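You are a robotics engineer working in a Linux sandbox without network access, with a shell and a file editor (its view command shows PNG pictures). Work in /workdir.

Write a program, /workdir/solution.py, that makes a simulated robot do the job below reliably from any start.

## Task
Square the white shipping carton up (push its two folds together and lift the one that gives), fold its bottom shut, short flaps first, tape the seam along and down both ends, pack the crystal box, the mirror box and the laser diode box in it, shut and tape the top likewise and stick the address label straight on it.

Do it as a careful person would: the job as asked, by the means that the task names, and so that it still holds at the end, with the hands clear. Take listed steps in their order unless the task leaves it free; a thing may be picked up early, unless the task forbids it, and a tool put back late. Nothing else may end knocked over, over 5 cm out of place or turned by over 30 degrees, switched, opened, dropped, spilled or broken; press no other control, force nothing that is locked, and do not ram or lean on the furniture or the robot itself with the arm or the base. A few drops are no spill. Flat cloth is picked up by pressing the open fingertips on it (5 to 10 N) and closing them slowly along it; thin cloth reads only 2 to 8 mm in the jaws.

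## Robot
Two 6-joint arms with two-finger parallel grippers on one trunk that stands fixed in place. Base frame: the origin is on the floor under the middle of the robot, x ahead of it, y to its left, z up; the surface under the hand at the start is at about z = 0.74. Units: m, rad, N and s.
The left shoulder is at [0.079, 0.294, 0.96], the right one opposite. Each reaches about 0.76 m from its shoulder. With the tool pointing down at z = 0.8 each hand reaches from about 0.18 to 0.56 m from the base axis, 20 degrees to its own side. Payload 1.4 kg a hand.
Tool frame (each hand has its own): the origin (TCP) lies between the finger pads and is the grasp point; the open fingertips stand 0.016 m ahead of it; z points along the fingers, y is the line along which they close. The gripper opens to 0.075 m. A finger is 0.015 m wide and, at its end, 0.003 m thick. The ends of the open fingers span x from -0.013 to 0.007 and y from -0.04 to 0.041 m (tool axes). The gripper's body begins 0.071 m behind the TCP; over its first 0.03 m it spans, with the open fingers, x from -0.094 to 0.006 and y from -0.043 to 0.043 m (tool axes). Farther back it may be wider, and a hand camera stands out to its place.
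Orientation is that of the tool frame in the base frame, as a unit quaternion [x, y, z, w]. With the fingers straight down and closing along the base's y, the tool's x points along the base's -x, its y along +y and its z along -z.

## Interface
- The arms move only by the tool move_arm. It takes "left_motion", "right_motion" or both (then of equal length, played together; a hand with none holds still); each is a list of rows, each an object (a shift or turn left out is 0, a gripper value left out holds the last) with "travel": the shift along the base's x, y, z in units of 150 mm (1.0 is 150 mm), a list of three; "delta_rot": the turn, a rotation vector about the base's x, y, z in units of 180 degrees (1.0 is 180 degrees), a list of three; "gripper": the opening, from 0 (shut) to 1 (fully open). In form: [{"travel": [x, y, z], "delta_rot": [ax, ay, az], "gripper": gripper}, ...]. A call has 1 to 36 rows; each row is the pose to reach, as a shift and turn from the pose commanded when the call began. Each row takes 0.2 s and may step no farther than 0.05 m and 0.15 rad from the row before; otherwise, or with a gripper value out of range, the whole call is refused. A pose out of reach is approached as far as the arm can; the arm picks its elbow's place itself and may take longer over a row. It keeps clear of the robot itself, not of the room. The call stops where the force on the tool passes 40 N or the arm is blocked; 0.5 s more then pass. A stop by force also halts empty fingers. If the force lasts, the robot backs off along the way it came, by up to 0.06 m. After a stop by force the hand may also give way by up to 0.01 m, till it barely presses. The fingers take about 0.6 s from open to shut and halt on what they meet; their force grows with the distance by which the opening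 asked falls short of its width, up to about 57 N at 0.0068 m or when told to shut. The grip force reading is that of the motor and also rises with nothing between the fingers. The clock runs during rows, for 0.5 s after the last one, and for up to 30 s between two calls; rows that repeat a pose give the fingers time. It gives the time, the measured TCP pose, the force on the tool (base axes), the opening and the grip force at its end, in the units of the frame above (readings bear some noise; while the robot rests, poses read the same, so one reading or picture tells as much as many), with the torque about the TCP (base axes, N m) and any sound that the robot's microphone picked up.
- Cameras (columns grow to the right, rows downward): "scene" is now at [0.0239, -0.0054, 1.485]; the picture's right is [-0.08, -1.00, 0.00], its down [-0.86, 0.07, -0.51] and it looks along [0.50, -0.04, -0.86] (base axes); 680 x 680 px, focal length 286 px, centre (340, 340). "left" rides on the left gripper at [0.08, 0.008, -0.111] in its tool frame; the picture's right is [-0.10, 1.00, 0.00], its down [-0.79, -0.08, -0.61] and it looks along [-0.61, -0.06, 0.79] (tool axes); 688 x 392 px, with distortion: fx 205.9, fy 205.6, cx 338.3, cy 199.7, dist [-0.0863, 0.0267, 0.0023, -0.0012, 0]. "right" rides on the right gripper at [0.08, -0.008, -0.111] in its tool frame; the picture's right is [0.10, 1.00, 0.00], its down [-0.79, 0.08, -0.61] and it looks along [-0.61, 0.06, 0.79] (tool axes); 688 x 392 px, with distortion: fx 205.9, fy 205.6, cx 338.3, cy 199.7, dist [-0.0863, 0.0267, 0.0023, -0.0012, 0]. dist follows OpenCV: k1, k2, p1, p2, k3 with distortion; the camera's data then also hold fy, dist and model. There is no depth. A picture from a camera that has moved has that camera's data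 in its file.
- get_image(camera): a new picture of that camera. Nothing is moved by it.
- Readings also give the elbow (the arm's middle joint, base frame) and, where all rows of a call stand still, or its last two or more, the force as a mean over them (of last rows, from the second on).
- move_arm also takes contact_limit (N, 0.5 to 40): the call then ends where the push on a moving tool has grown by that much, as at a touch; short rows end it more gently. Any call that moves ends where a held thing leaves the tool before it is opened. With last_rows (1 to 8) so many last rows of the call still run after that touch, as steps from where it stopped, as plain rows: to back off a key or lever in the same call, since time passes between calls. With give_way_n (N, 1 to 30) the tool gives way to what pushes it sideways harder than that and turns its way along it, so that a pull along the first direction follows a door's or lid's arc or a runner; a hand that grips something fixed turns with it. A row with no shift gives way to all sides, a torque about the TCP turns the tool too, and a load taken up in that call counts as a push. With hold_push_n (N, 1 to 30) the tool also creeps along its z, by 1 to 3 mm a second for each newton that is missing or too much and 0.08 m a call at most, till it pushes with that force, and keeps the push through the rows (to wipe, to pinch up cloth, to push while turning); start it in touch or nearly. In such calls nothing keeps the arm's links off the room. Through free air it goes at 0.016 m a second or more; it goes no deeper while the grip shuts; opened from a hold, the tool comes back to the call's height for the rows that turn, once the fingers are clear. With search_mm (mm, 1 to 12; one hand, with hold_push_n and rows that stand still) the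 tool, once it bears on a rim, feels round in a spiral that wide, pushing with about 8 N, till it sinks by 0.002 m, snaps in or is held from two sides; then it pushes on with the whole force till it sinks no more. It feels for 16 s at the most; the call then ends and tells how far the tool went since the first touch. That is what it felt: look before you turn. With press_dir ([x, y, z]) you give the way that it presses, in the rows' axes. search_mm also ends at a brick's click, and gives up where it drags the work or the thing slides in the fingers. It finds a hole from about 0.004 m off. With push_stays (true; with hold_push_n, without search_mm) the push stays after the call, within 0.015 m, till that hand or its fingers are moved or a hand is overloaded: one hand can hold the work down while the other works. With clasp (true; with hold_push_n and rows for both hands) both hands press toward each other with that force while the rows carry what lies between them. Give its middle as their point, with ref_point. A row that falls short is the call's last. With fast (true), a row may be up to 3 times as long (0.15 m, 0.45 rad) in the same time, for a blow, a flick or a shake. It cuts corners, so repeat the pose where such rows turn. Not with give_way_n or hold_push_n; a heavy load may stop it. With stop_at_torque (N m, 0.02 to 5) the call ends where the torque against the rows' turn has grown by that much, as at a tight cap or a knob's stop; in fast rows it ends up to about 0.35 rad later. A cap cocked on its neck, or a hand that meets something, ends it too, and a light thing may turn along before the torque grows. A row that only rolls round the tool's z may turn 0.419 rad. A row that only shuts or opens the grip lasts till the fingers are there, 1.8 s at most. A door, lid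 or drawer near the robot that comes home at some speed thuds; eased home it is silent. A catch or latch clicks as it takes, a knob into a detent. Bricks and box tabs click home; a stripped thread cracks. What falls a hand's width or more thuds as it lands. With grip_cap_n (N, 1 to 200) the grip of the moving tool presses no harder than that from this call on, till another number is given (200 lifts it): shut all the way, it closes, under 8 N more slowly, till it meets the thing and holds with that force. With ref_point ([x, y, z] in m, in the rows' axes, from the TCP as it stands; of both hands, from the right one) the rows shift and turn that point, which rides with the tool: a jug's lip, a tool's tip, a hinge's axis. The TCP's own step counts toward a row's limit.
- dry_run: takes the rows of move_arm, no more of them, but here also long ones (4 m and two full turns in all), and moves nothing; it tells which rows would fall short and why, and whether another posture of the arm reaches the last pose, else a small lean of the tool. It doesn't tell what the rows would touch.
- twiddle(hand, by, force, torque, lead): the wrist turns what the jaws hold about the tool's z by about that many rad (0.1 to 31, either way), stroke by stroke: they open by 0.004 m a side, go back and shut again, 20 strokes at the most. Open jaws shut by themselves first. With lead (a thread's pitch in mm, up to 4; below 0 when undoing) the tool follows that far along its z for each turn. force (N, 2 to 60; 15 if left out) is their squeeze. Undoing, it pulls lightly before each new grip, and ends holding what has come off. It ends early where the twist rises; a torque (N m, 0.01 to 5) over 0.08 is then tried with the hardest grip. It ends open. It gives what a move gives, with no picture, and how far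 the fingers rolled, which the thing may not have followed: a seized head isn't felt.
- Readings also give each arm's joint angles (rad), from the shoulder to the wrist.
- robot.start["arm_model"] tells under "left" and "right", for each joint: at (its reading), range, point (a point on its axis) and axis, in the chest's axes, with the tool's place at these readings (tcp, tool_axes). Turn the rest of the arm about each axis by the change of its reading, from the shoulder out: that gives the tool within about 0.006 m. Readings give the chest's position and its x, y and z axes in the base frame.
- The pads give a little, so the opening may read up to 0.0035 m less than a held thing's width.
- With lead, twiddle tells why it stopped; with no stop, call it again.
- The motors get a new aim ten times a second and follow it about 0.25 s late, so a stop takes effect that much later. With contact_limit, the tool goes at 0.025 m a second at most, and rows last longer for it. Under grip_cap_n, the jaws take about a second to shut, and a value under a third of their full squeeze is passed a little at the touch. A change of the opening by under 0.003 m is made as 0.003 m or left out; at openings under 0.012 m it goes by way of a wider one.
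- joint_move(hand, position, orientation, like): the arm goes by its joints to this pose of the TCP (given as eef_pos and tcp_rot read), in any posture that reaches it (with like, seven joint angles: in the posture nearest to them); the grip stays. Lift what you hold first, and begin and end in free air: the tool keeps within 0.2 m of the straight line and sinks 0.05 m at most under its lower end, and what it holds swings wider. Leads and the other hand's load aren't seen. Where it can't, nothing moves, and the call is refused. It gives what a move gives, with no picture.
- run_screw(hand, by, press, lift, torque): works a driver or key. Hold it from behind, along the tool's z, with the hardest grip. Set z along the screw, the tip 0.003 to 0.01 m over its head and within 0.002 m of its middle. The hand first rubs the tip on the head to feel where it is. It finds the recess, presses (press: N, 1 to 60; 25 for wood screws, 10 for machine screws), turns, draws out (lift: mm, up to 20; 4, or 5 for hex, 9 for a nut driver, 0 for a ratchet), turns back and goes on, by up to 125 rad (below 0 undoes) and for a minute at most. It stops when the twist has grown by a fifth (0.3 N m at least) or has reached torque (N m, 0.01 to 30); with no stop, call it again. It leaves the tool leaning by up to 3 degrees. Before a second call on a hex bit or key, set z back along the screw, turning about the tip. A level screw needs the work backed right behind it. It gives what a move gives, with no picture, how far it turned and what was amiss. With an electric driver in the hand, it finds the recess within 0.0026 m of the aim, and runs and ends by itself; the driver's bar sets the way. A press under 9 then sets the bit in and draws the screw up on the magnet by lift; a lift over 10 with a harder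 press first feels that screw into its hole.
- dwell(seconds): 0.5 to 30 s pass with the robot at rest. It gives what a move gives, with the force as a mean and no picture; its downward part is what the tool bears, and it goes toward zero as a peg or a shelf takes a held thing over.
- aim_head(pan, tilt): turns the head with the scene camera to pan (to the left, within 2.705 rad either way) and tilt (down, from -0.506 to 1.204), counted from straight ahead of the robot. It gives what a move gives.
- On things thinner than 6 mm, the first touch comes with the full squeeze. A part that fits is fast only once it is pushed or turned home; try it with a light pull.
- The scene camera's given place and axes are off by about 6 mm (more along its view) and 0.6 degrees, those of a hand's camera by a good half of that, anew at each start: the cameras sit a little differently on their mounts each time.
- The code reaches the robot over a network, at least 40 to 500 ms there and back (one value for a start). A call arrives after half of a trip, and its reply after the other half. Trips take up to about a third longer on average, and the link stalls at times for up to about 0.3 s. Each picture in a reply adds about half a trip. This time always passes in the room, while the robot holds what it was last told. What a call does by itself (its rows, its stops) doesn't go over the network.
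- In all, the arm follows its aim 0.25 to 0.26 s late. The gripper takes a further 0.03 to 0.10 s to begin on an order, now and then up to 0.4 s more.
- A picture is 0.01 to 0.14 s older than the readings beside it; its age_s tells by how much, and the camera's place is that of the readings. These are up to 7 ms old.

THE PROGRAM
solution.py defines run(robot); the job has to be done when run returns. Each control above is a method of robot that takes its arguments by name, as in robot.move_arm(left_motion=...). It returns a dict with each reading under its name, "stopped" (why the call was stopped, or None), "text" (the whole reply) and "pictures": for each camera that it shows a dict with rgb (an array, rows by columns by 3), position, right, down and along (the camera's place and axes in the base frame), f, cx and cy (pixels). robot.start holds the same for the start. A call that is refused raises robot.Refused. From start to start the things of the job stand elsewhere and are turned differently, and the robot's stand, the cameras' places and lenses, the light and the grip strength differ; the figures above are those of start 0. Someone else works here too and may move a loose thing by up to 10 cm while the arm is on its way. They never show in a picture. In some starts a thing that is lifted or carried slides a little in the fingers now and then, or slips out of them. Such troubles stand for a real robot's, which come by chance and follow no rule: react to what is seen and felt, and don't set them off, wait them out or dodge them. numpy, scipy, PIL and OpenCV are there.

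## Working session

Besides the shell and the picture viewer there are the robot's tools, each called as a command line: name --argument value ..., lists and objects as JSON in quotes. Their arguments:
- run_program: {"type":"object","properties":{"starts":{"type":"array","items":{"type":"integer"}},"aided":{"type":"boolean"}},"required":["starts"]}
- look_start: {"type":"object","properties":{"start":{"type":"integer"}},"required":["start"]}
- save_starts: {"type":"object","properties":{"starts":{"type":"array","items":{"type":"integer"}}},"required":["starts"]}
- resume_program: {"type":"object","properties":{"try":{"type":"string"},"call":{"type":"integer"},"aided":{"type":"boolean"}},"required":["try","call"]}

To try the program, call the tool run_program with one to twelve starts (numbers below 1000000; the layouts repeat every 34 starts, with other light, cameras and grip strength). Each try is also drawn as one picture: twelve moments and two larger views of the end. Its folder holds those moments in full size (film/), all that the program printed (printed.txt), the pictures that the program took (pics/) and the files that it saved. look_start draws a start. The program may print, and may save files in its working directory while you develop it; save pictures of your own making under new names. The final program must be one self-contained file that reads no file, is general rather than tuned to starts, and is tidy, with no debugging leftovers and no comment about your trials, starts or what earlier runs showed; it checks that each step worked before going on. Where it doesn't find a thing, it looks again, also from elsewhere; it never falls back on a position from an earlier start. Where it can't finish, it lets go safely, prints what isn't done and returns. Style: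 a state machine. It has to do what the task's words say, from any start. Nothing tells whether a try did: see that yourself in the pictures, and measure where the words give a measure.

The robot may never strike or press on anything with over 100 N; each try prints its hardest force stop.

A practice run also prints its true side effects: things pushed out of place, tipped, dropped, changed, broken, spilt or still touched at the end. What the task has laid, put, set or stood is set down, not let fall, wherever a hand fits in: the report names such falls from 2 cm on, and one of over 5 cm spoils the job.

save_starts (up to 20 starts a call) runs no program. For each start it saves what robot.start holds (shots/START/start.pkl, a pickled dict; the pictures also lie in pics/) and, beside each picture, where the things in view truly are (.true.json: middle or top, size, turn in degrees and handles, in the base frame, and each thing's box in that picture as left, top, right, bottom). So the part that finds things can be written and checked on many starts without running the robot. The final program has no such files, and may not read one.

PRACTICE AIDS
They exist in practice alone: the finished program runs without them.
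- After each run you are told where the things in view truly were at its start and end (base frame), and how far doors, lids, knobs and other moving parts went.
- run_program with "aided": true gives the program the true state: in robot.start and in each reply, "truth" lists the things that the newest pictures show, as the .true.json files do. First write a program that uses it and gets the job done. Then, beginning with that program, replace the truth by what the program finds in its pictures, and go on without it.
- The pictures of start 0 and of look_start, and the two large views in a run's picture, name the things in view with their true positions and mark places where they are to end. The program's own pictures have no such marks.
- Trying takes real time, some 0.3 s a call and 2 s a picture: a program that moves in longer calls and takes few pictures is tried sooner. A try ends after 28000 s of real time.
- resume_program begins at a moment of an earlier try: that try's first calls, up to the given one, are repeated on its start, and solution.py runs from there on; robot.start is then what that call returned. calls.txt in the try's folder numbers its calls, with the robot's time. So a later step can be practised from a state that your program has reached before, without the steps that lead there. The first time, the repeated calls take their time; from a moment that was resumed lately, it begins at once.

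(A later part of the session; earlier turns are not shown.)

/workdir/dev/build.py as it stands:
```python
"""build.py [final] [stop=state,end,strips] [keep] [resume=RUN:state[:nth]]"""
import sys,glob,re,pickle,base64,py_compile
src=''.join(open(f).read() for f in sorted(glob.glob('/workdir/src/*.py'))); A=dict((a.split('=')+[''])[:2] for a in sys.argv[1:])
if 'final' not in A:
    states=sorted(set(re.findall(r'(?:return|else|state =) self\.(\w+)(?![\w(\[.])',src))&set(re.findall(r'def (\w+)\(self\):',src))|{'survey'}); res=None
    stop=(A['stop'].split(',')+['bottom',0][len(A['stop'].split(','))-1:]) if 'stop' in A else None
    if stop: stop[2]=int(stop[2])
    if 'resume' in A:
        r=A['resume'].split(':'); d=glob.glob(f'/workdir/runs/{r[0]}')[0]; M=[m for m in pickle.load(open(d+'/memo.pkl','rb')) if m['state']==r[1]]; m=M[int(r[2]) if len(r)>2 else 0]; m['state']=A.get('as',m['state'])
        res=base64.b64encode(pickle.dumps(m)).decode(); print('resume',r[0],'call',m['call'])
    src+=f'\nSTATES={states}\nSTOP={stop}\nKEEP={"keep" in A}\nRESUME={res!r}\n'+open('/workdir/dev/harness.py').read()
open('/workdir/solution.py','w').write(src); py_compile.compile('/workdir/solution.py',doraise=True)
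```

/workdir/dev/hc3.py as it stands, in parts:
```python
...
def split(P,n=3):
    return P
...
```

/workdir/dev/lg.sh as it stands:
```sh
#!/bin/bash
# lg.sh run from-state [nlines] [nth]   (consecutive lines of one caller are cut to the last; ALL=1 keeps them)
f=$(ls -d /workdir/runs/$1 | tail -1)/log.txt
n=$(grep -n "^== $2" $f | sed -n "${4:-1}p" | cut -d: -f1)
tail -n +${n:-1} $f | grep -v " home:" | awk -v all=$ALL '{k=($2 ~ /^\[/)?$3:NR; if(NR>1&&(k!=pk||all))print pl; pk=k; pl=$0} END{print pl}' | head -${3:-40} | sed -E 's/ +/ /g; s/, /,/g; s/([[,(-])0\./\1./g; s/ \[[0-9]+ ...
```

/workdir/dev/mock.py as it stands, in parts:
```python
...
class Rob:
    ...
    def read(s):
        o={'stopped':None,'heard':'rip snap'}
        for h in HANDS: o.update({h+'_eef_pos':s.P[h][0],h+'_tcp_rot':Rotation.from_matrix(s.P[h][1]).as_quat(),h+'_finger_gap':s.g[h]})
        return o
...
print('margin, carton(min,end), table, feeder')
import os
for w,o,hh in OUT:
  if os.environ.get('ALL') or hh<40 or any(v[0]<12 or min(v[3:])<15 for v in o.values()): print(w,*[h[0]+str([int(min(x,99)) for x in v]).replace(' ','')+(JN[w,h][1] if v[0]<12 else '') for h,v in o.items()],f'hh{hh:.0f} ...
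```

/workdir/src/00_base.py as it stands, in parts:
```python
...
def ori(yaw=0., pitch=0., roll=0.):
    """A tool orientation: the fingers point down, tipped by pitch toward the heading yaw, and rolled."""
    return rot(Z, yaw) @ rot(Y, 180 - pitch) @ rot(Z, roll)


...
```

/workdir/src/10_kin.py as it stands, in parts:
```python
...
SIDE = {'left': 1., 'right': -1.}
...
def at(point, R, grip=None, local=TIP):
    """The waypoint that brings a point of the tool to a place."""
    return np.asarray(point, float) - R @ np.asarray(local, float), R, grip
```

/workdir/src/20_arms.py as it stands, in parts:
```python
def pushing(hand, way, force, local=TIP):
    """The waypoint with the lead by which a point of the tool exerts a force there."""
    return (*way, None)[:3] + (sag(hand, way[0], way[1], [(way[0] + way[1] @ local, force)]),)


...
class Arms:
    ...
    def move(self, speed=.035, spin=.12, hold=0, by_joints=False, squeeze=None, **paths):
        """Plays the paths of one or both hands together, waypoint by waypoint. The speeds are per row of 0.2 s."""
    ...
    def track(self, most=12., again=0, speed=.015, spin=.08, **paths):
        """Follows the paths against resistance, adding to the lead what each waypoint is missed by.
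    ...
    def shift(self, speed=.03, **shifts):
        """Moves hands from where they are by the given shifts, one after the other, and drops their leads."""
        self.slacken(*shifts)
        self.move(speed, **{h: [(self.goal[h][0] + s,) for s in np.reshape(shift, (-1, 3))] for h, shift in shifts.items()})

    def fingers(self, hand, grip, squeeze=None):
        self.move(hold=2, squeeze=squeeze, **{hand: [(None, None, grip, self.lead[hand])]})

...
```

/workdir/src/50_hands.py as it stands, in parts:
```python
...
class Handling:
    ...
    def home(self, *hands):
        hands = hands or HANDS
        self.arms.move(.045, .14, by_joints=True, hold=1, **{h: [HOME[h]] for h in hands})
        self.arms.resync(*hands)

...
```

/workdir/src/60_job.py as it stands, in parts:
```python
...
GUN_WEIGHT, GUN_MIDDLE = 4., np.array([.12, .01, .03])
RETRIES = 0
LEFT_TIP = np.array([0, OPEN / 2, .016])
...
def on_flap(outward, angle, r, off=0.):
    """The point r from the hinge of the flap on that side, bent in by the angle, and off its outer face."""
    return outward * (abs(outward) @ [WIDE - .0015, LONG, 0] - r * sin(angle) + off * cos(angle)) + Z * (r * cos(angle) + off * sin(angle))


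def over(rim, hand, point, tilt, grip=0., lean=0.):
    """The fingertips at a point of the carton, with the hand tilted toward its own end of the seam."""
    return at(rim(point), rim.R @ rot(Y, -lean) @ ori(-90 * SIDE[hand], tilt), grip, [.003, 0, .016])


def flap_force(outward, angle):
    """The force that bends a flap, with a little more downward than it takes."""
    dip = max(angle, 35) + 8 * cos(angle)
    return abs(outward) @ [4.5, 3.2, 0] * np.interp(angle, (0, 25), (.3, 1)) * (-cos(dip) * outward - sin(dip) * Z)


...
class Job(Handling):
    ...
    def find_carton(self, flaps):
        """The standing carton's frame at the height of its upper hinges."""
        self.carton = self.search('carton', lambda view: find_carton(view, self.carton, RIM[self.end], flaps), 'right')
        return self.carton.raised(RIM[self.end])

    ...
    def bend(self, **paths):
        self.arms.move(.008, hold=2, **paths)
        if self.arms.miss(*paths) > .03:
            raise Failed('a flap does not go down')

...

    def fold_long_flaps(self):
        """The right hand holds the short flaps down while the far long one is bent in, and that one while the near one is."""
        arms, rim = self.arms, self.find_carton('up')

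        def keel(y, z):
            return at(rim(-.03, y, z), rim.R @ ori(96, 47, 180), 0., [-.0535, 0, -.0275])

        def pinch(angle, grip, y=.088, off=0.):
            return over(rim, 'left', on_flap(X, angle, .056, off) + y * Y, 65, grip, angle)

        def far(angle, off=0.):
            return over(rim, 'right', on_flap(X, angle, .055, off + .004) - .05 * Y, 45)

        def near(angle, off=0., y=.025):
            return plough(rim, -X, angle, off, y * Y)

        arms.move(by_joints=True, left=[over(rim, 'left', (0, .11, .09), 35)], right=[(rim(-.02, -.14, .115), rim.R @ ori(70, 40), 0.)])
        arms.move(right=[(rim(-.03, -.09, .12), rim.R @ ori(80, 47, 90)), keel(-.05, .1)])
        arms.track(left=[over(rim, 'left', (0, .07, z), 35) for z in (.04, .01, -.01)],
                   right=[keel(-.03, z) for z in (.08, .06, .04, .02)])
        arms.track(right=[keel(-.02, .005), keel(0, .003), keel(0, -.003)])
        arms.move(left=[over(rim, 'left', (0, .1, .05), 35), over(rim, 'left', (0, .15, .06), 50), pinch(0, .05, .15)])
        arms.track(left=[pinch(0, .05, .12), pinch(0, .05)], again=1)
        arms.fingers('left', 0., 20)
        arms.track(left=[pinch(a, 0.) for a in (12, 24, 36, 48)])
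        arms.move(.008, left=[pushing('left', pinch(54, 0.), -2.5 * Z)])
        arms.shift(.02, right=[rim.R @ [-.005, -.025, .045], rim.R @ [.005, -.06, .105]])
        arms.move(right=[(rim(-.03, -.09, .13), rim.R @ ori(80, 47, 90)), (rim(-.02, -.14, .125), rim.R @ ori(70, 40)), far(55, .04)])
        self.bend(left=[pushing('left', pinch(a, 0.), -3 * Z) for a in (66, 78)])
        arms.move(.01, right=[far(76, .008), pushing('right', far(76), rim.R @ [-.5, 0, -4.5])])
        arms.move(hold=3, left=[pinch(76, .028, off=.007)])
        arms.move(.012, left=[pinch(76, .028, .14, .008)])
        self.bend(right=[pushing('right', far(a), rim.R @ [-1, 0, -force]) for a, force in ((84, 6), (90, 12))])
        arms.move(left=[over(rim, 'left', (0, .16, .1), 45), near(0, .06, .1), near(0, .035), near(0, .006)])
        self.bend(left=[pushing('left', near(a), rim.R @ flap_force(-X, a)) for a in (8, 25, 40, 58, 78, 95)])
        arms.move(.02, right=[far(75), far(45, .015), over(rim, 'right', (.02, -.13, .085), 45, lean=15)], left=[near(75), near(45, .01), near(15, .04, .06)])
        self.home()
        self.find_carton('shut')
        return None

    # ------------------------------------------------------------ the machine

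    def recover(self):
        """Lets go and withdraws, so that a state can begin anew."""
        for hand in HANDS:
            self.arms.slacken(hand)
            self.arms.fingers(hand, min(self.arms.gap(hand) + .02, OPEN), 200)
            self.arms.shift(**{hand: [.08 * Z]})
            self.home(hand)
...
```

resume_program --try "068_start0" --call 111 --aided true

```text
start 0: the program ran to its end; ended at 277 s after 42 calls; force stops 0; side effects: pk carton back bottom is still touched; pk carton front bottom is still touched; picture: runs/072_start0/film.png
truly, at the start (base frame, m): white shipping carton middle [0.437, -0.125, 0.742], turned -103.0 degrees; crystal box middle [0.468, 0.185, 0.757], turned 37.0 degrees; white shipping carton inside top [0.394, -0.115, 0.818], turned -103.0 degrees; mirror box middle [0.447, 0.085, 0.757], turned 26.0 degrees; laser diode box middle [0.326, 0.143, 0.755], turned 22.0 degrees; address label middle [0.585, 0.142, 0.815], turned -89.0 degrees; white shipping carton front bottom flap middle [0.35, -0.105, 0.742], turned to 0.0 degrees (shut 90.0, open 0.0); white shipping carton left bottom flap middle [0.362, -0.072, 0.748], turned to 0.0 degrees (shut 90.0, open 0.0); white shipping carton back bottom flap middle [0.316, -0.251, 0.751], turned to 0.0 degrees (shut 90.0, open 0.0); white shipping carton left wall middle [0.445, -0.091, 0.748], turned to 2.0 degrees (shut 90.0, open 0.0); white shipping carton back wall middle [0.403, -0.271, 0.751], turned to 178.0 degrees (shut 90.0, open 0.0); white shipping carton left top flap middle [0.528, -0.11, 0.748], turned to 0.0 degrees (shut 90.0, open 0.0); white shipping carton front top flap middle [0.523, -0.145, 0.742], turned to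 0.0 degrees (shut 90.0, open 0.0); white shipping carton back top flap middle [0.489, -0.291, 0.751], turned to 0.0 degrees (shut 90.0, open 0.0); label feeder middle [0.611, 0.142, 0.777], turned -89.0 degrees
truly, at the end (base frame, m): white shipping carton middle [0.335, -0.05, 0.866], turned -94.0 degrees; crystal box middle [0.468, 0.185, 0.757], turned 37.0 degrees; white shipping carton inside top [0.412, -0.056, 0.911], turned -94.0 degrees; mirror box middle [0.392, 0.297, 0.757], turned 1.0 degrees; laser diode box middle [0.326, 0.143, 0.755], turned 22.0 degrees; address label middle [0.585, 0.142, 0.815], turned -89.0 degrees; white shipping carton front bottom flap middle [0.363, -0.052, 0.944], turned to 45.7 degrees (shut 90.0, open 0.0); white shipping carton right bottom flap middle [0.408, -0.131, 0.913], turned to 90.0 degrees (shut 90.0, open 0.0); white shipping carton back bottom flap middle [0.45, -0.062, 0.917], turned to 90.3 degrees (shut 90.0, open 0.0); white shipping carton right wall middle [0.404, -0.169, 0.866], turned to 88.5 degrees (shut 90.0, open 0.0); white shipping carton left bottom flap middle [0.416, 0.016, 0.913], turned to 90.0 degrees (shut 90.0, open 0.0); white shipping carton back wall middle [0.488, -0.065, 0.866], turned to 91.5 degrees (shut 90.0, open 0.0); white shipping carton left wall middle [0.42, 0.054, 0.866], turned to 88.5 degrees (shut 90.0, open 0.0); white shipping carton right top flap middle [0.404, -0.169, 0.781], turned to -0.0 degrees (shut 90.0, open 0.0); white shipping carton back top flap middle [0.484, -0.064, 0.778], turned to 6.5 degrees (shut 90.0, open 0.0); white shipping carton front top flap middle [0.334, -0.05, 0.778], turned to -1.5 degrees (shut 90.0, open 0.0)
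truly, parts that move: white shipping carton front bottom flap turns from 90 (shut) to 0 (open) degrees: 0 at the start, -1 to 45.7 on the way, 45.7 at the end; white shipping carton left bottom flap turns from 90 (shut) to 0 (open) degrees: 0 at the start, 0 to 99.2 on the way, 90 at the end; white shipping carton back bottom flap turns from 90 (shut) to 0 (open) degrees: 0 at the start, 0 to 90.3 on the way, 90.3 at the end; white shipping carton left wall turns from 90 (shut) to 0 (open) degrees: 2 at the start, 2 to 89.5 on the way, 88.5 at the end; white shipping carton back wall turns from 90 (shut) to 0 (open) degrees: 178 at the start, 90.5 to 178 on the way, 91.5 at the end; white shipping carton left top flap turns from 90 (shut) to 0 (open) degrees: 0 at the start, 0 to 1.3 on the way, 1.3 at the end; white shipping carton front top flap turns from 90 (shut) to 0 (open) degrees: 0 at the start, -1.5 to 2.6 on the way, -1.5 at the end; white shipping carton back top flap turns from 90 (shut) to 0 (open) degrees: 0 at the start, 0 to 6.5 on the way, 6.5 at the end
Done.
```

```bash
cd /workdir; ALL=1 dev/lg.sh 072_start0 fold_long_flaps 60 | tail -n 17
```

```text
 138 :1039 r e[-3,-6,0] F[-1,1,-14] g0 | C[.316,-.058,.866] y-89 t90 w88 bab=90 leb=90 rib=90
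 139 :1085 l e[-3,0,0] F[0,0,0] g0 | C[.316,-.058,.866] y-89 t90 w88 bab=90 leb=90 rib=90 frt=3
 140 :1087 l e[-3,1,0] F[0,0,0] g0 | C[.316,-.058,.866] y-89 t90 w88 bab=90 leb=90 rib=90 frt=3
 141 :1087 l e[-4,1,2] F[1,0,-1] g0 | C[.316,-.058,.866] y-89 t90 w88 bab=90 leb=90 rib=90 frt=3
 142 :1087 l e[-8,1,5] F[1,-1,-2] g0 | C[.316,-.058,.866] y-89 t90 w88 bab=90 leb=90 rib=90 frb=6
 143 :1087 l e[-12,2,7] F[2,-1,-3] g0 | C[.317,-.058,.866] y-89 t90 w88 bab=90 leb=90 rib=90 frb=8
 144 :1087 l e[-14,2,10] F[2,-1,-4] g0 | C[.319,-.058,.866] y-89 t90 w88 bab=90 leb=90 rib=90 frb=10
 145 :1087 l e[-17,2,12] F[2,-2,-5] g0 | C[.32,-.058,.866] y-89 t90 w88 bab=90 leb=90 rib=90 frb=13 bat=3
 146 :1087 l e[-19,2,13] F[2,-2,-5] g0 | C[.321,-.058,.866] y-89 t90 w88 bab=90 leb=90 rib=90 frb=18 bat=4
 147 :1087 l e[-18,2,13] F[2,-2,-5] g0 | C[.321,-.058,.866] y-89 t90 w88 bab=90 leb=90 rib=90 frb=24 bat=4
 148 :1087 l e[-16,-1,11] F[2,-1,-4] g0 | C[.321,-.058,.866] y-89 t90 w88 bab=90 leb=90 rib=90 frb=32 bat=4
 149 :1087 l e[-23,-5,9] F[3,0,-3] g0 | C[.322,-.058,.866] y-89 t90 w88 bab=90 leb=90 rib=90 frb=36 bat=4
 150 :1087 l e[-26,-5,10] a5 F[3,0,-3] g0 | C[.325,-.056,.866] y-90 t90 w88 bab=90 leb=90 rib=90 frb=36 bat=5
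 151 :1087 l e[-29,-4,10] a5 F[3,0,-3] g0 | C[.332,-.052,.866] y-93 t90 w88 bab=90 leb=90 rib=90 frb=37 bat=6
 152 :1087 l e[-32,-6,13] a6 F[4,0,-4] g0 | C[.334,-.051,.866] y-94 t90 w88 bab=90 leb=90 rib=90 frb=39 bat=6
 153 :1087 l e[-32,-5,14] a6 F[4,0,-4] g0 | C[.335,-.05,.866] y-94 t90 w88 bab=90 leb=90 rib=90 frb=46 bat=6
END C[.335,-.05,.866] y-94 t90 w88 bab=90 leb=90 rib=90 frb=46 bat=6 {'left': [-.8,1.4,-.8,5.3,3.6,1.1,21.3,-3.5,-.4],'right': [-.1,-1.6,1.0,-2.7,.6,.3,-6.9,-2.7,-3.9]}
```

```bash
cd /workdir; python3 - <<'E'
p='src/60_job.py'; s=open(p).read()
a=s.index("    def fold_long_flaps(self):"); b=s.index("    # ------------------------------------------------------------ the machine")
s=s[:a]+'''    def fold_long_flaps(self):
        """The right hand holds the short flaps down while the far long one is bent in, and that one while the near one is."""
        arms, rim = self.arms, self.find_carton('up')

        def keel(y, z):
            return at(rim(-.03, y, z), rim.R @ ori(96, 47, 180), 0., [-.0535, 0, -.0275])

        def pinch(side, angle, grip=0., y=.088, off=0.):
            return over(rim, 'left', on_flap(side * X, angle, .056, off) + y * Y, FT if side > 0 else NT, grip, side * angle)

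        def take(side):
            arms.move(left=[pinch(side, 0, .05, .15)])
            arms.track(left=[pinch(side, 0, .05, .12), pinch(side, 0, .05)], again=1)
            arms.fingers('left', 0., 20)
            arms.track(left=[pinch(side, a) for a in (12, 24, 36, 48)])

        def tip(hand, angle, off=0.):
            return over(rim, hand, on_flap(-SIDE[hand] * X, angle, .057, off + .004) + .035 * SIDE[hand] * Y, 45)

        via = [(rim(-.02, -.14, .12), rim.R @ ori(70, 40), 0.), (rim(-.03, -.09, .125), rim.R @ ori(80, 47, 90))]
        arms.move(by_joints=True, left=[over(rim, 'left', (0, .11, .09), 35)], right=via[:1])
        arms.move(right=[via[1], keel(-.05, .1)])
        arms.track(left=[over(rim, 'left', (0, .07, z), 35) for z in (.04, .01, -.01)],
                   right=[keel(-.03, z) for z in (.08, .06, .04, .02)])
        arms.track(right=[keel(-.02, .005), keel(0, .003), keel(0, -.003)])
        arms.move(left=[over(rim, 'left', (0, .1, .05), 35), over(rim, 'left', (0, .15, .06), 50)])
        take(1)
        arms.move(.008, left=[pushing('left', pinch(1, 54), -2.5 * Z)])
        arms.shift(.02, right=[rim.R @ [-.005, -.025, .045], rim.R @ [.005, -.06, .105]])
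        arms.move(right=via[::-1] + [tip('right', 55, .04)])
        self.bend(left=[pushing('left', pinch(1, a), -3 * Z) for a in (66, 76)])
        arms.move(.01, right=[tip('right', 76, .008), pushing('right', tip('right', 76), -4.5 * Z)])
        arms.move(hold=3, left=[pinch(1, 74, .028, off=.007)])
        arms.move(.012, left=[pinch(1, 74, .028, .14, .008)])
        self.bend(right=[pushing('right', tip('right', a), -force * Z) for a, force in ((84, 6), (90, 9))])
        arms.move(left=[pinch(1, 35, .05, .16)])
        take(-1)
        arms.track(left=[pinch(-1, a) for a in (60, 72, 72, 56, 40)])
        arms.fingers('left', .04)
        arms.move(.015, left=[pinch(-1, 38, .04, .14)])
        arms.move(left=[over(rim, 'left', (-.05, .14, .08), 55), tip('left', 30, .015)])
        self.bend(left=[pushing('left', tip('left', a), rim.R @ flap_force(-X, a) * min(a / 40 - .8, 1)) for a in (45, 60, 75, 93)])
        arms.move(.02, **{h: [tip(h, 72), tip(h, 42, .015), over(rim, h, (-.02 * s, .13 * s, .085), 45, lean=15)] for h, s in SIDE.items()})
        self.home()
        self.find_carton('shut')
        return None

'''+s[b:]
s=s.replace("RETRIES = 0","FT, NT = 72, 88\nRETRIES = 0")
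open(p,'w').write(s)
p='dev/mock.py'; s=open(p).read()
s=s.replace("SOL={};","import os\nif os.environ.get('SET'): exec(os.environ['SET'])\nif not os.environ.get('LEAD'): sag_=sag; pushing=lambda h,w,*a:w\nSOL={};")
open(p,'w').write(s)
E
m(){ python3 dev/mock.py "$@" | tail -n +2 | tr '\n' ';' | sed -E 's/[a-z_]+:/:/g'; echo; }; m fold_long_flaps; for t in "65,80" "72,88" "80,95"; do echo $t;  SET="FT,NT=$t" m fold_long_flaps top; done
```

```text
:1073 l[10,13,13,99,99]pi+ r[12,36,36,99,99] ;:1075 l[23,-53,-53,99,99] r[11,-53,-53,99,99]ro+ hh39;:1077 r[4,-74,-74,99,99]ro+ hh21;:1081 r[6,-62,27,99,99]ro+ ;:1040 l[10,-27,-27,99,81]pi- ;:1089 l[7,-23,-23,99,75]ya- ;:1092 l[6,-10,28,99,93]ya- ;:1093 l[7,-16,-16,99,95]ya- ;:745 l[10,30,99,99,99]pi+ r[12,34,99,99,99] ;
65,80
:1073 l[11,13,13,99,99]pi+ r[13,36,36,99,99] ;:1075 l[39,-53,-53,91,65] r[11,-53,-53,99,99]ro+ hh39;:1077 r[4,-74,-74,99,99]ro+ hh21;:1081 r[6,-62,27,99,99]ro+ ;:1040 l[-7,-28,-25,59,-9]pi- ;:1085 l[-2,-28,-28,83,10]pi- ;:1086 l[-5,-17,24,76,0]pi- ;:1088 l[6,26,43,92,22]pi- ;:1089 l[10,-25,-25,78,23]ya- ;:1090 l[5,-25,-25,78,25]ya- ;:1092 l[6,-12,26,79,49]ya- ;:1093 l[10,-16,-16,89,51]ya- ;:745 l[10,32,99,99,99]pi+ r[12,36,99,99,99] ;
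72,88
:1073 l[11,13,13,99,99]pi+ r[13,36,36,99,99] ;:1075 l[39,-53,-53,91,65] r[11,-53,-53,99,99]ro+ hh39;:1077 r[4,-74,-74,99,99]ro+ hh21;:1081 r[6,-62,27,99,99]ro+ ;:1040 l[-7,-27,-24,53,-16]pi- ;:1085 l[-3,-26,-26,76,4]pi- ;:1086 l[-4,-16,25,72,-3]pi- ;:1088 l[5,27,44,89,14]pi- ;:1089 l[7,-23,-23,65,7]pi- ;:1090 l[4,-23,-23,65,18]pi- ;:1091 l[11,-23,-23,65,49]pi- ;:1092 l[6,-10,28,65,43]ya- ;:1093 l[7,-16,-16,75,52]ya- ;:745 l[10,32,99,99,99]pi+ r[12,36,99,99,99] ;
80,95
:1073 l[11,13,13,99,99]pi+ r[13,36,36,99,99] ;:1075 l[39,-53,-53,91,65] r[11,-53,-53,99,99]ro+ hh39;:1077 r[4,-74,-74,99,99]ro+ hh21;:1079 l[10,-25,-25,78,5]ya- ;:1080 l[15,-25,-25,78,5] ;:1081 r[6,-62,27,99,99]ro+ ;:1040 l[-7,-25,-23,48,-11]pi- ;:1085 l[-3,-25,-25,68,-4]pi- ;:1086 l[-4,-14,26,66,-9]pi- ;:1088 l[4,29,46,78,2]pi- ;:1089 l[-47,-22,-22,14,-9]pi- ;:1090 l[-14,-23,-23,50,-1]pi- ;:1091 l[-14,-22,-22,50,30]pi- ;:1092 l[-26,-10,28,51,11]pi- ;:1093 l[0,-16,-16,56,22]pi- ;:745 l[10,32,99,99,99]pi+ r[12,36,99,99,99] ;
```

```bash
cd /workdir; sed -i 's/FT, NT = 72, 88/FT, NT = 65, 86/' src/60_job.py; python3 dev/build.py resume=068_start0:tuck_far_flap as=fold_long_flaps keep; cat > dev/scan.sh <<'E'
#!/bin/bash
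# scan.sh states end "dx list" "dy list" : worst joint margin and feeder clearance
for dx in $3; do for dy in $4; do echo -n "$dx,$dy: "; ALL=1 python3 /workdir/dev/mock.py $1 $2 $dx $dy ${5:-0} | python3 -c "
import sys,re
L=[(int(m[1]),int(m[2]),l.split()[0].split(':')[1]+m[0]+m[3]) for l in sys.stdin if not l.startswith('home') for m in re.findall(r'([lr])\[(-?\d+),-?\d+,-?\d+,-?\d+,(-?\d+)\](\w*[+-]?)',l)]
print([(a,w) for a,b,w in sorted(L)[:3]],'feeder',min((b,w) for a,b,w in L))"; done; done
E
chmod +x dev/scan.sh; dev/scan.sh fold_short_flaps,fold_long_flaps top "0 .03 .06" "-.03 -.06 -.09"; dev/scan.sh fold_short_flaps,fold_long_flaps bottom "0 .03" "0 -.03 -.06"
```

```text
resume 068_start0 call 111
0,-.03: [(-4, '1040lpi-'), (-3, '1086lpi-'), (0, '1085lpi-')] feeder (5, '1086lpi-')
0,-.06: [(-1, '1086lpi-'), (-1, '1040lpi-'), (3, '1085lpi-')] feeder (17, '1086lpi-')
0,-.09: [(1, '1086lpi-'), (2, '1040lpi-'), (5, '1095rro-')] feeder (25, '1089l')
.03,-.03: [(0, '1040lpi-'), (2, '1086lpi-'), (5, '1085lpi-')] feeder (7, '1089l')
.03,-.06: [(3, '1086lpi-'), (3, '1040lpi-'), (7, '1085lpi-')] feeder (10, '1089l')
.03,-.09: [(6, '1086lpi-'), (6, '1040lpi-'), (7, '1095rro-')] feeder (21, '1089l')
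.06,-.03: [(6, '1040lpi-'), (7, '1086lpi-'), (8, '1092lya-')] feeder (0, '1089lya-')
.06,-.06: [(8, '1040lpi-'), (9, '1086lpi-'), (11, '1046lpi+')] feeder (1, '1089l')
.06,-.09: [(8, '1040lel-'), (8, '1095rro-'), (9, '1047lel-')] feeder (20, '1089l')
0,0: [(4, '1077rro+'), (5, '1092lya-'), (6, '1081rro+')] feeder (81, '1089lya-')
0,-.03: [(10, '1092lya-'), (10, '1046lpi+'), (10, '1073lpi+')] feeder (81, '1089l')
0,-.06: [(7, '1074rpi+'), (7, '1082rpi+'), (10, '1046lpi+')] feeder (84, '1089l')
.03,0: [(5, '1092lya-'), (7, '1089lya-'), (7, '1093lya-')] feeder (73, '1089lya-')
.03,-.03: [(9, '1092lya-'), (10, '1093lya-'), (10, '1046lpi+')] feeder (73, '1089l')
.03,-.06: [(6, '1040lpi+'), (6, '1047lpi+'), (6, '1074rpi+')] feeder (75, '1089l')
```

resume_program --try "068_start0" --call 111 --aided true

```text
start 0: the program ran to its end; ended at 293 s after 50 calls; force stops 0; side effects: none; picture: runs/073_start0/film.png
truly, at the start (base frame, m): white shipping carton middle [0.437, -0.125, 0.742], turned -103.0 degrees; crystal box middle [0.468, 0.185, 0.757], turned 37.0 degrees; white shipping carton inside top [0.394, -0.115, 0.818], turned -103.0 degrees; mirror box middle [0.447, 0.085, 0.757], turned 26.0 degrees; laser diode box middle [0.326, 0.143, 0.755], turned 22.0 degrees; address label middle [0.585, 0.142, 0.815], turned -89.0 degrees; white shipping carton front bottom flap middle [0.35, -0.105, 0.742], turned to 0.0 degrees (shut 90.0, open 0.0); white shipping carton left bottom flap middle [0.362, -0.072, 0.748], turned to 0.0 degrees (shut 90.0, open 0.0); white shipping carton back bottom flap middle [0.316, -0.251, 0.751], turned to 0.0 degrees (shut 90.0, open 0.0); white shipping carton left wall middle [0.445,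 -0.091, 0.748], turned to 2.0 degrees (shut 90.0, open 0.0); white shipping carton back wall middle [0.403, -0.271, 0.751], turned to 178.0 degrees (shut 90.0, open 0.0); white shipping carton left top flap middle [0.528, -0.11, 0.748], turned to 0.0 degrees (shut 90.0, open 0.0); white shipping carton front top flap middle [0.523, -0.145, 0.742], turned to 0.0 degrees (shut 90.0, open 0.0); white shipping carton back top flap middle [0.489, -0.291, 0.751], turned to 0.0 degrees (shut 90.0, open 0.0); label feeder middle [0.611, 0.142, 0.777], turned -89.0 degrees
truly, at the end (base frame, m): white shipping carton middle [0.319, -0.056, 0.866], turned -91.0 degrees; crystal box middle [0.468, 0.185, 0.757], turned 37.0 degrees; mirror box middle [0.392, 0.297, 0.757], turned 1.0 degrees; laser diode box middle [0.326, 0.143, 0.755], turned 22.0 degrees; address label middle [0.585, 0.142, 0.815], turned -89.0 degrees; red tape gun middle [0.38, -0.548, 0.769], turned -110.0 degrees; white shipping carton left wall middle [0.398, 0.055, 0.866], turned to 90.0 degrees (shut 90.0, open 0.0); white shipping carton left bottom flap middle [0.397, 0.017, 0.915], turned to 87.0 degrees (shut 90.0, open 0.0); white shipping carton left top flap middle [0.398, 0.054, 0.782], turned to 1.3 degrees (shut 90.0, open 0.0); white shipping carton front bottom flap middle [0.346, -0.056, 0.944], turned to 44.9 degrees (shut 90.0, open 0.0); white shipping carton right wall middle [0.394, -0.169, 0.866], turned to 90.0 degrees (shut 90.0, open 0.0); white shipping carton right bottom flap middle [0.394, -0.131, 0.915], turned to 86.9 degrees (shut 90.0, open 0.0); white shipping carton back bottom flap middle [0.443, -0.058, 0.941], turned to 50.4 degrees (shut 90.0, open 0.0); white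 shipping carton right top flap middle [0.394, -0.169, 0.782], turned to -0.0 degrees (shut 90.0, open 0.0); white shipping carton front top flap middle [0.319, -0.056, 0.778], turned to 1.0 degrees (shut 90.0, open 0.0)
truly, parts that move: white shipping carton front bottom flap turns from 90 (shut) to 0 (open) degrees: 0 at the start, -0.7 to 88.1 on the way, 44.9 at the end; white shipping carton left bottom flap turns from 90 (shut) to 0 (open) degrees: 0 at the start, 0 to 99.3 on the way, 87 at the end; white shipping carton back bottom flap turns from 90 (shut) to 0 (open) degrees: 0 at the start, 0 to 90.3 on the way, 50.4 at the end; white shipping carton left wall turns from 90 (shut) to 0 (open) degrees: 2 at the start, 2 to 90.7 on the way, 90 at the end; white shipping carton back wall turns from 90 (shut) to 0 (open) degrees: 178 at the start, 89.3 to 178 on the way, 90 at the end; white shipping carton left top flap turns from 90 (shut) to 0 (open) degrees: 0 at the start, 0 to 1.3 on the way, 1.3 at the end; white shipping carton front top flap turns from 90 (shut) to 0 (open) degrees: 0 at the start, 0 to 2.6 on the way, 1 at the end; white shipping carton back top flap turns from 90 (shut) to 0 (open) degrees: 0 at the start, -1.4 to 1.9 on the way, -1.1 at the end
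Done.
```

```bash
cd /workdir; dev/lg.sh 073_start0 fold_long_flaps 60 | tail -n 17
```

```text
 133 :1081 r e[1,0,-5] F[0,-1,1] g0 m15 | C[.317,-.058,.866] y-88 t90 w88 bab=53 leb=86 rib=88
 134 :1082 r e[0,-2,0] F[0,0,0] g0 m17 | C[.317,-.058,.866] y-88 t90 w88 bab=53 leb=86 rib=88
 135 :1040 l e[2,1,1] F[0,-1,-3] g3 m3 | C[.318,-.057,.866] y-89 t90 w88 bab=75 leb=88 rib=89
 136 :1084 r e[8,-5,0] F[-1,1,-5] g0 | C[.318,-.057,.866] y-89 t90 w88 bab=76 leb=88 rib=89
 137 :1085 l e[1,1,-3] F[-1,1,1] g28 m9 | C[.317,-.057,.866] y-89 t90 w88 bab=76 leb=88 rib=89
 138 :1086 l e[1,0,-3] F[-1,1,1] g28 m10 | C[.317,-.057,.866] y-89 t90 w88 bab=76 leb=88 rib=89
 139 :1040 r e[10,-6,0] F[-1,1,-10] g0 | C[.315,-.057,.866] y-89 t90 w88 bab=90 leb=90 rib=90
 140 :1088 l e[-2,-2,2] F[1,0,0] g50 | C[.315,-.057,.866] y-89 t90 w88 bab=90 leb=90 rib=90 frt=3
 149 :1089 l e[0,0,1] F[0,1,0] g3 m7 | C[.319,-.058,.867] y-91 t90 w91 bab=90 leb=90 rib=90 frb=45
 154 :1090 l e[2,0,-2] F[0,0,0] g3 m8 | C[.318,-.057,.866] y-91 t90 w90 bab=90 leb=90 rib=90 frb=40
 155 :1091 l e[2,1,-1] F[0,0,0] g40 m8 | C[.318,-.057,.866] y-91 t90 w90 bab=90 leb=90 rib=90 frb=35
 156 :1092 l e[2,0,-4] F[0,0,1] g40 m0 | C[.318,-.057,.866] y-91 t90 w90 bab=90 leb=90 rib=90 frb=35
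 157 :1093 l e[-1,4,2] F[0,-2,-2] g0 | C[.318,-.057,.866] y-91 t90 w90 bab=90 leb=90 rib=90 frb=35
 158 :1040 l e[-8,2,5] F[1,-2,-7] g0 | C[.318,-.057,.866] y-91 t90 w90 bab=90 leb=90 rib=90 frb=88
 159 :1095 l e[-1,-1,0] F[0,1,0] g0 r e[0,1,-2] F[0,0,1] g0 | C[.319,-.056,.866] y-91 t90 w90 bab=50 leb=87 rib=87 frb=45
 ? find_carton 0.175 shut (.396,-.056,-.8) T(.395,-.057,-1.0)
END C[.319,-.056,.866] y-91 t90 w90 bab=50 leb=87 rib=87 frb=45 {'left': [-.8,1.4,-.8,5.3,3.6,1.1,21.3,-3.5,-.4],'right': [-.1,-1.6,1.0,-2.7,.6,.3,-6.9,-2.7,-3.9]}
```

```bash
cd /workdir; cat dev/gun.py dev/tp.py | cut -c1-260; ls runs | sed -n '30,40p' | tr '\n' ' '; tail -32 runs/035*/solution.py | cut -c1-260
```

```text
ROLLER=np.array([.2345,-.0325,0])
GX=.006
def gunR(t,e):
    x=-(np.cos(np.radians(e))*t+np.sin(np.radians(e))*Z); z=np.cross(Z,t)
    return np.column_stack([x,np.cross(z,x),z])
TG=np.diag([1.,-1,-1])
def tool(roller,t,e):
    G=gunR(t,e); return roller-G@(ROLLER-[GX,0,-.004]),G@TG,None
def setup(b):
    b.look('scene'); t=b.truth['carton']; M=rot(Z,t['yaw']+90); C=np.array(t['centre'])+M@[.0765,0,0]; C[2]=.919; T=M[:,1]
    def G(y,z,e,fz=0,fy=0,x=0,v=.008,w=.05,**k):
        P=C+M@[x,y,z]; p,R,_=tool(P,T,e); Gm=gunR(T,e)
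        pc,Rc=preload('right',p,R,[(P,fz*Z+fy*T),(P+Gm@[-.11,.04,0],-4.0*Z)])
        if not b.go('right',pc,Rc,v=v,w=w,tag=f'{y},{z},{e}',**k) and not b.r['stopped']: raise SystemExit
        p1,R1=b.pose('right'); print(y,z,e,fz,fy,np.round(M.T@(p1+R1@TG.T@(ROLLER-[GX,0,-.004])-C)*1e3),np.round(np.degrees(M.T@rotvec(R1@R.T))),b.force('right'),b.r.get('heard',''),trs(b)[:24])
    return M,C,T,G
032_start20 033_start20 034_start20 035_start20 036_start20 037_start20 038_start20 039_start20 040_start20 041_start20 042_start20     return v * min(1., m / max(np.linalg.norm(v), 1e-9))
def at(point, R, local, g):
    """The waypoint that brings the tool's local point to the given place."""
    return (np.asarray(point) - R @ local, R, g)
def TR(b):
    return {t['name'].replace('white shipping ', ''): t for t in b.r.get('truth', [])}
def trs(b, more=()):
    T = TR(b); o = ''
    if 'carton' in T: t = T['carton']; o += f"C{t['centre']} y{t['yaw']:.0f} t{t['tilt']}"
    A = {k.split()[1][:2] + k.split()[2][0]: t['now'] for k, t in T.items() if 'now' in t}
    if 'baw' in A: o += f" w{180 - A['baw']:.0f}"
    for k in sorted(A, key=lambda k: k[::-1]):
        if k[2] != 'w' and abs(A[k]) > 2.5: o += f' {k}={A[k]:.0f}'
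    for k, t in T.items():
        if k in more: o += f" {k[:8]}{t['centre']} y{t['yaw']} t{t['tilt']}"
    return o
def tr(b, more=()): print('   T:', trs(b, more))
def run(robot):
    b=Bot(robot); b.verbose=False
    def loc():
        b.look('scene')
        t=b.truth['carton']; M=rot(Z,t['yaw']+90); C=np.array(t['centre'])+M@[.0765,0,0]; C[2]=.915; return C,M
    C,M=loc()
    def A(h,x,y,z,th=0,g=0,f=0,tilt=45):
        return at(C+M@[x,y,z],M@rot([0,1,0],-th)@ori(-90*SIDE[h],tilt),[.003,f*g/2,.016],g)
    def F(h,be,r=.058,off=0):
        s=SIDE[h]; a=np.radians(be)
        return A(h,s*(.078-r*np.sin(a)+off*np.cos(a)),s*.025,r*np.cos(a)+.004+off*np.sin(a))
    b.move(left=[A('left',0,.15,.1,tilt=60),A('left',.07,.05,.11),F('left',25,off=.025)],right=[([.36,-.2,1.04],ori(80,47,90),0),([.33,-.17,1.05],ori(75,45,0),0),F('right',25,off=.03)])
    b.track(**{h:[F(h,25,off=.015)]+[F(h,be) for be in (30,45,60,72,84,92,94)] for h in HANDS},limit=.035,tag='press'); b.look('scene')
    b.track(left=[A('left',.02,.025,.0,8,.04,1),A('left',.02,.025,-.002,0,.04,1),A('left',.02,.025,-.004,-4,.04,1)],keep=True,limit=.045,tag='span')
    p,R=b.pose('right'); b.move(right=[(p+[0,-.02,.04],),(p+[0,-.12,.08],)]); b.look('scene')
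```

```bash
cd /workdir; for f in dev/e1[4-9].py dev/e2[01].py; do echo "# $f"; grep -v "^def run\|b=Bot" $f | cut -c1-230 | grep -n "G(\|tool(\|left" | head -14; done | head -90
```

```text
# dev/e14.py
7:    b.move(left=[A('left',.03,.03,.06),A('left',0,.08,.08,0,.06)],right=[A('right',-.03,-.03,.06),([.35,-.25,1.0],ori(40,30))],v=.02,tag='up')
19:    b.move(right=[(P+.15*Z,),([.46,-.45,1.03],ori(40,40)),tool(C-.2*T-.05*Z,T,105)])
20:    b.track(left=[A('left',0,.075,z,0,g) for z,g in ((.06,.06),(.04,.06),(.025,.055),(.01,.045),(0,.04),(0,.04))],right=[tool(C-.16*T-.05*Z,T,105)],limit=.06,tag='press'); b.look('scene'); print(b.truth.get('red tape gun')); b.loo
# dev/e15.py
3:    def G(y,z,e,**k):
4:        p,R,_=tool(C+y*T+z*Z,T,e); b.go('right',p+dp,dR@R,v=.008,w=.05,tag=f'{y},{z},{e}',**k)
5:        p,R=b.pose('right'); print(y,z,e,np.round(M.T@(p+R@TG.T@(ROLLER-[GX,0,-.004])-C)*1e3),b.force('right'),b.r['right_moment'],b.r.get('sounds',''),[k for k in b.r if not k.startswith(('left','right','chest','head','time','tex
6:    G(-.13,-.06,108); G(-.09,-.06,108); G(-.08,-.06,108)
7:    G(-.08,-.02,108); G(-.085,.02,108); G(-.1,.04,108); G(-.09,.045,105); b.look('left')
8:    G(-.08,.02,100); G(-.07,-.02,95); G(-.05,-.03,90); b.look('left'); G(-.02,-.03,85); G(0,-.03,85); b.look('left'); b.look('scene')
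9:    G(0,.03,85); G(0,.08,85); b.look('left'); b.look('scene'); G(-.1,.08,100); b.look('left'); b.look('scene')
# dev/e16.py
1:    G(-.16,.06,100); G(-.095,.05,90,x=.035)
3:        G(-.095,.03,90,x=x);G(-.095,.0125,90,6,x=x)
5:    b.look('left')
7:        G(-.095,z,90,x=.0)
9:    b.look('left'); G(-.04,.04,90)
11:        G(-.04,.0125,90,f)
13:    G(-.03,.0125,90,5);b.look('left'); G(-.01,.02,100);G(.01,.022,110); G(.02,.022,120); G(.02,.022,128); G(.025,.022,135);b.look('left'); G(.025,.022,135,3); G(.025,.03,140,3); b.look('left'); G(0,.05,110); b.look('scene')
# dev/e17.py
1:    G(.0,.06,95)
3:    b.move(left=[L(.11,.06),L(.18,.03),L(.17,-.07),L(.125,-.07)],v=.02)
5:    b.move(left=[(b.cmd['left'][0]+d,rot(Z,-8)@b.cmd['left'][1])],right=[(b.cmd['right'][0]+d,)],v=.008)
7:    G(.03,.05,90); G(.03,.029,90,5)
8:    b.move(left=[(b.cmd['left'][0]+[0,.08,.0],),([.62,.1,.86],ori(-75,60),.075)]); b.look('left')
9:    G(.05,.029,75,5); G(.08,.028,60,5); G(.1,.025,50,5); b.look('left'); b.look('scene'); G(.115,.02,40,4); G(.125,.0,30,1); b.look('left'); G(.125,-.02,25,0); G(.125,-.045,20,0); b.look('left'); b.look('scene')
10:    G(.135,-.045,35); G(.14,-.045,50); b.look('left'); G(.15,-.045,65); b.look('left'); G(.16,-.045,80); b.look('left'); b.look('scene'); G(.2,.05,80); b.look('left'); b.look('scene')
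# dev/e18.py
# dev/e19.py
4:        P=C+M@[0,y,z]; p,R,_=tool(P,T,e)
8:    H(.15,95,0,0,.02); H(.14,95,4,0); H(.138,95,9,0); H(.135,95,10,2); H(.135,95,10,4); H(.135,95,10,5); H(.135,85,10,4); H(.135,75,10,4); b.look('left'); H(.135,105,10,4); H(.135,105,0,0,.03); G(.17,.05,90);b.look('left'); G(.2,.
# dev/e20.py
1:    b.move(left=[([.35,.0,1.0],),([.40,.2,.98],ori(-15,50))])
2:    b.look('left'); t=b.truth['address label']
4:    b.move(left=[(c-.1*d+.1*Z,ori(a,55,90),.04),(c-.08*d+.01*Z,R)]); b.look('left')
5:    b.track(left=[(c-.07*d+.007*Z,R,.04),(c-.05*d+.003*Z,R,.04)],again=1); b.look('left')
6:    b.go('left',None,None,0,hold=3,grip_cap_n=20); b.look('left'); print(b.gap('left'),b.r.get('heard'))
7:    p=b.cmd['left'][0]
9:        b.go('left',p-k*d+k*.6*Z,ori(a,66,90),v=.008); b.look('left'); print(b.truth['address label'],b.r.get('heard'),b.force('left'))
10:    b.go('left',p-.05*d+.2*Z); b.look('left'); b.look('scene');  print(b.truth['address label'])
# dev/e21.py
3:        r=robot.get_image(camera=cam); D.append(dict(tag=tag,cam=cam,pic=r['pictures'][cam],truth=r.get('truth'),read={k:v for k,v in b.r.items() if k.startswith(('left_','right_','chest','head'))}))
6:    b.move(left=[([.24,.31,1.0],ori(0,5),0)],right=[([.22,-.48,1.0],ori(-45,5),0)],hold=1); shot('scene','home')
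7:    b.move(left=[([.33,.15,.95],ori(-45,40)),([.38,.02,.86],ori(-70,50))],right=[([.33,-.35,.95],ori(45,40)),([.38,-.2,.86],ori(70,50))],hold=1); shot('scene','c1')
8:    b.move(left=[([.48,.02,.93],ori(-70,50))],right=[([.48,-.2,.93],ori(70,50))],hold=1); shot('scene','c2')
9:    b.move(left=[([.32,-.02,.93],ori(-90,45))],right=[([.32,-.2,.93],ori(90,45))],hold=1); shot('scene','c3')
10:    b.move(left=[([.38,.2,.93],ori(0,15),.075)],right=[([.38,-.42,.93],ori(0,15),.075)],hold=1); shot('left','h');shot('right','h')
```

```bash
cd /workdir; cat dev/e18.py dev/e19.py | cut -c1-420; ls runs/04[0-2]_start20/pics | head -40 | tr '\n' ' '; for r in 038 039 040 041; do echo "# $r"; grep -v "^\[\|T:" runs/${r}_start20/printed.txt | cut -c1-110 | tail -16; done
```

```text
def run(robot):
    b=Bot(robot); b.verbose=False
    b.move(right=[([.36,-.62,1.04],ori(20,35)),([.33,-.62,.97],ori(45,10))]); b.look('right')
    b.move(right=[([.36,-.63,.93],ori(45,15))]); b.look('right')
def run(robot):
    b=Bot(robot); b.verbose=False
    M,C,T,G=setup(b)
    def H(y,e,fz,fy,dz=0):
        Gm=gunR(T,e); rc=Gm@[-.1035,.06,0]; z=.0525-rc[2]+dz
        P=C+M@[0,y,z]; p,R,_=tool(P,T,e)
        pc,Rc=preload('right',p,R,[(P,fy*T),(P+rc,fz*Z),(P+Gm@[-.11,.04,0],-3.6*Z)])
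        b.go('right',pc,Rc,v=.008,w=.05)
        p1,R1=b.pose('right'); print(y,round(z,3),e,fz,fy,np.round(M.T@(p1+R1@TG.T@(ROLLER-[GX,0,-.004])-C)*1e3),np.round(np.degrees(M.T@rotvec(R1@R.T))),b.force('right'),b.r.get('heard',''),trs(b)[:24])
    H(.15,95,0,0,.02); H(.14,95,4,0); H(.138,95,9,0); H(.135,95,10,2); H(.135,95,10,4); H(.135,95,10,5); H(.135,85,10,4); H(.135,75,10,4); b.look('left'); H(.135,105,10,4); H(.135,105,0,0,.03); G(.17,.05,90);b.look('left'); G(.2,.1,90); b.look('left')
runs/040_start20/pics: 216_right.json 216_right.png 217_scene.json 217_scene.png 225_left.json 225_left.png 229_left.json 229_left.png 233_left.json 233_left.png 234_scene.json 234_scene.png 237_left.json 237_left.png 238_scene.json 238_scene.png 240_left.json 240_left.png 241_scene.json 241_scene.png  runs/041_start20/pics: 242_scene.json 242_scene.png 244_right.json 244_right.png 246_right.json 246_right.png 247_scene.json 247_scene.png  runs/042_start20/pics: 216_right.json 216_right.png 217_scene.json 217_scene.png 220_left.json 220_left.png 223_left.json # 038
{'name': 'red tape gun', 'centre': [0.409, -0.485, 0.769], 'size': [0.307, 0.125, 0.058], 'yaw': -110.0, 'tilt
{'name': 'red tape gun', 'centre': [0.445, -0.301, 0.982], 'size': [0.307, 0.125, 0.058], 'yaw': 98.0, 'tilt':
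# 039
-0.13 -0.06 108 [  -4. -134.  -61.] [ 1.9 -1.  -2.8] [-0.05, 0.02, 0.03]  []
-0.11 -0.06 108 [  -0. -127.  -64.] [ 1.5 -2.  -3.7] [-0.29, -0.07, 0.06]  []
-0.09 -0.06 108 [   3. -125.  -67.] [ 1.6 -3.2 -3.9] [-0.52, -0.12, 0.05]  []
-0.09 -0.04 108 [  -1. -125.  -54.] [ 1.1 -3.9 -5.9] [-0.53, -0.19, 0.03]  []
-0.09 -0.02 108 [  -0. -125.  -37.] [ 1.1 -3.4 -5.6] [-0.51, -0.22, 0.0]  []
-0.09 0 108 [   0. -125.  -16.] [ 1.7 -1.4 -5.8] [-0.53, -0.2, 0.01]  []
-0.09 0.01 105 [   0. -124.   -7.] [-0.1 -2.8 -6. ] [-0.45, -0.14, 0.0]  []
-0.08 0.01 100 [  -1. -121.   -5.] [ 0.  -3.6 -6.3] [-0.53, -0.15, 0.06]  []
-0.06 0 95 [  -5. -113.  -12.] [ 0.2 -5.1 -4. ] [-0.65, -0.09, 0.13]  []
-0.04 -0.01 90 [ -7. -95. -21.] [-0.6 -4.8 -5.6] [-0.45, -0.09, 0.08]  []
-0.01 -0.01 85 [ -8. -75. -20.] [-0.8 -5.6 -5.1] [-0.52, -0.02, 0.03]  []
0.02 -0.01 80 [ -3. -46. -11.] [-0.7 -6.7 -6. ] [-0.26, -0.15, 0.1]  []
# 040
-0.13 -0.06 108 [  -4. -134.  -61.] [ 1.1 -1.4 -3. ] [-0.06, -0.01, 0.05]  []
-0.09 -0.06 108 [   3. -125.  -67.] [ 1.8 -2.6 -3.6] [-0.55, -0.16, 0.06]  []
-0.08 -0.06 108 [   5. -123.  -68.] [ 2.3 -3.8 -3.9] [-0.66, -0.14, 0.1]  []
-0.08 -0.02 108 [  -0. -122.  -39.] [ 0.7 -3.3 -6.5] [-0.64, -0.14, 0.01]  []
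-0.085 0.02 108 [   1. -122.    2.] [ 0.6 -2.5 -6.4] [-0.59, -0.17, 0.0]  []
-0.1 0.04 108 [   2. -112.   34.] [-1.1  0.5 -4.8] [-0.05, -0.05, -0.06]  []
-0.09 0.045 105 [ -1. -99.  36.] [ 0.9 -0.8 -4.6] [0.04, -0.08, 0.04]  []
-0.08 0.02 100 [ 11. -86.  33.] [ 1.6 -1.   0.8] [0.13, 0.14, 0.07]  []
-0.07 -0.02 95 [ 32. -74.  29.] [-1.1  0.2  2.7] [0.19, 0.24, 0.0]  []
-0.05 -0.03 90 [ 39. -54.  29.] [ 0.2 -1.3  1.4] [0.13, -0.03, 0.07]  []
-0.02 -0.03 85 [ 39. -24.  29.] [ 1.7 -0.6  2. ] [0.06, -0.13, 0.07]  []
0 -0.03 85 [38. -3. 29.] [-0.3 -1.6  1.9] [0.07, -0.05, 0.04]  []
0 0.03 85 [ 10. -20.  35.] [-1.  -2.5 -5.7] [0.17, -0.03, 0.0]  []
0 0.08 85 [ 11. -20.  85.] [-1.5 -2.1 -7.6] [0.18, -0.01, 0.0]  []
-0.1 0.08 100 [   1. -109.   72.] [ 1.5  1.4 -1.5] [-0.02, 0.06, -0.09]  []
# 041
!! reach  right 12 18 [ 0.42 -0.36  1.08] [-0.28523655  0.37404519  0.97016107  1.66190248  0.50735026 -1.2972
!! 417.7  ['right hand out of reach, approached as far as the arm can: row 13 (row 13: joint 4 at its end (1 i
```

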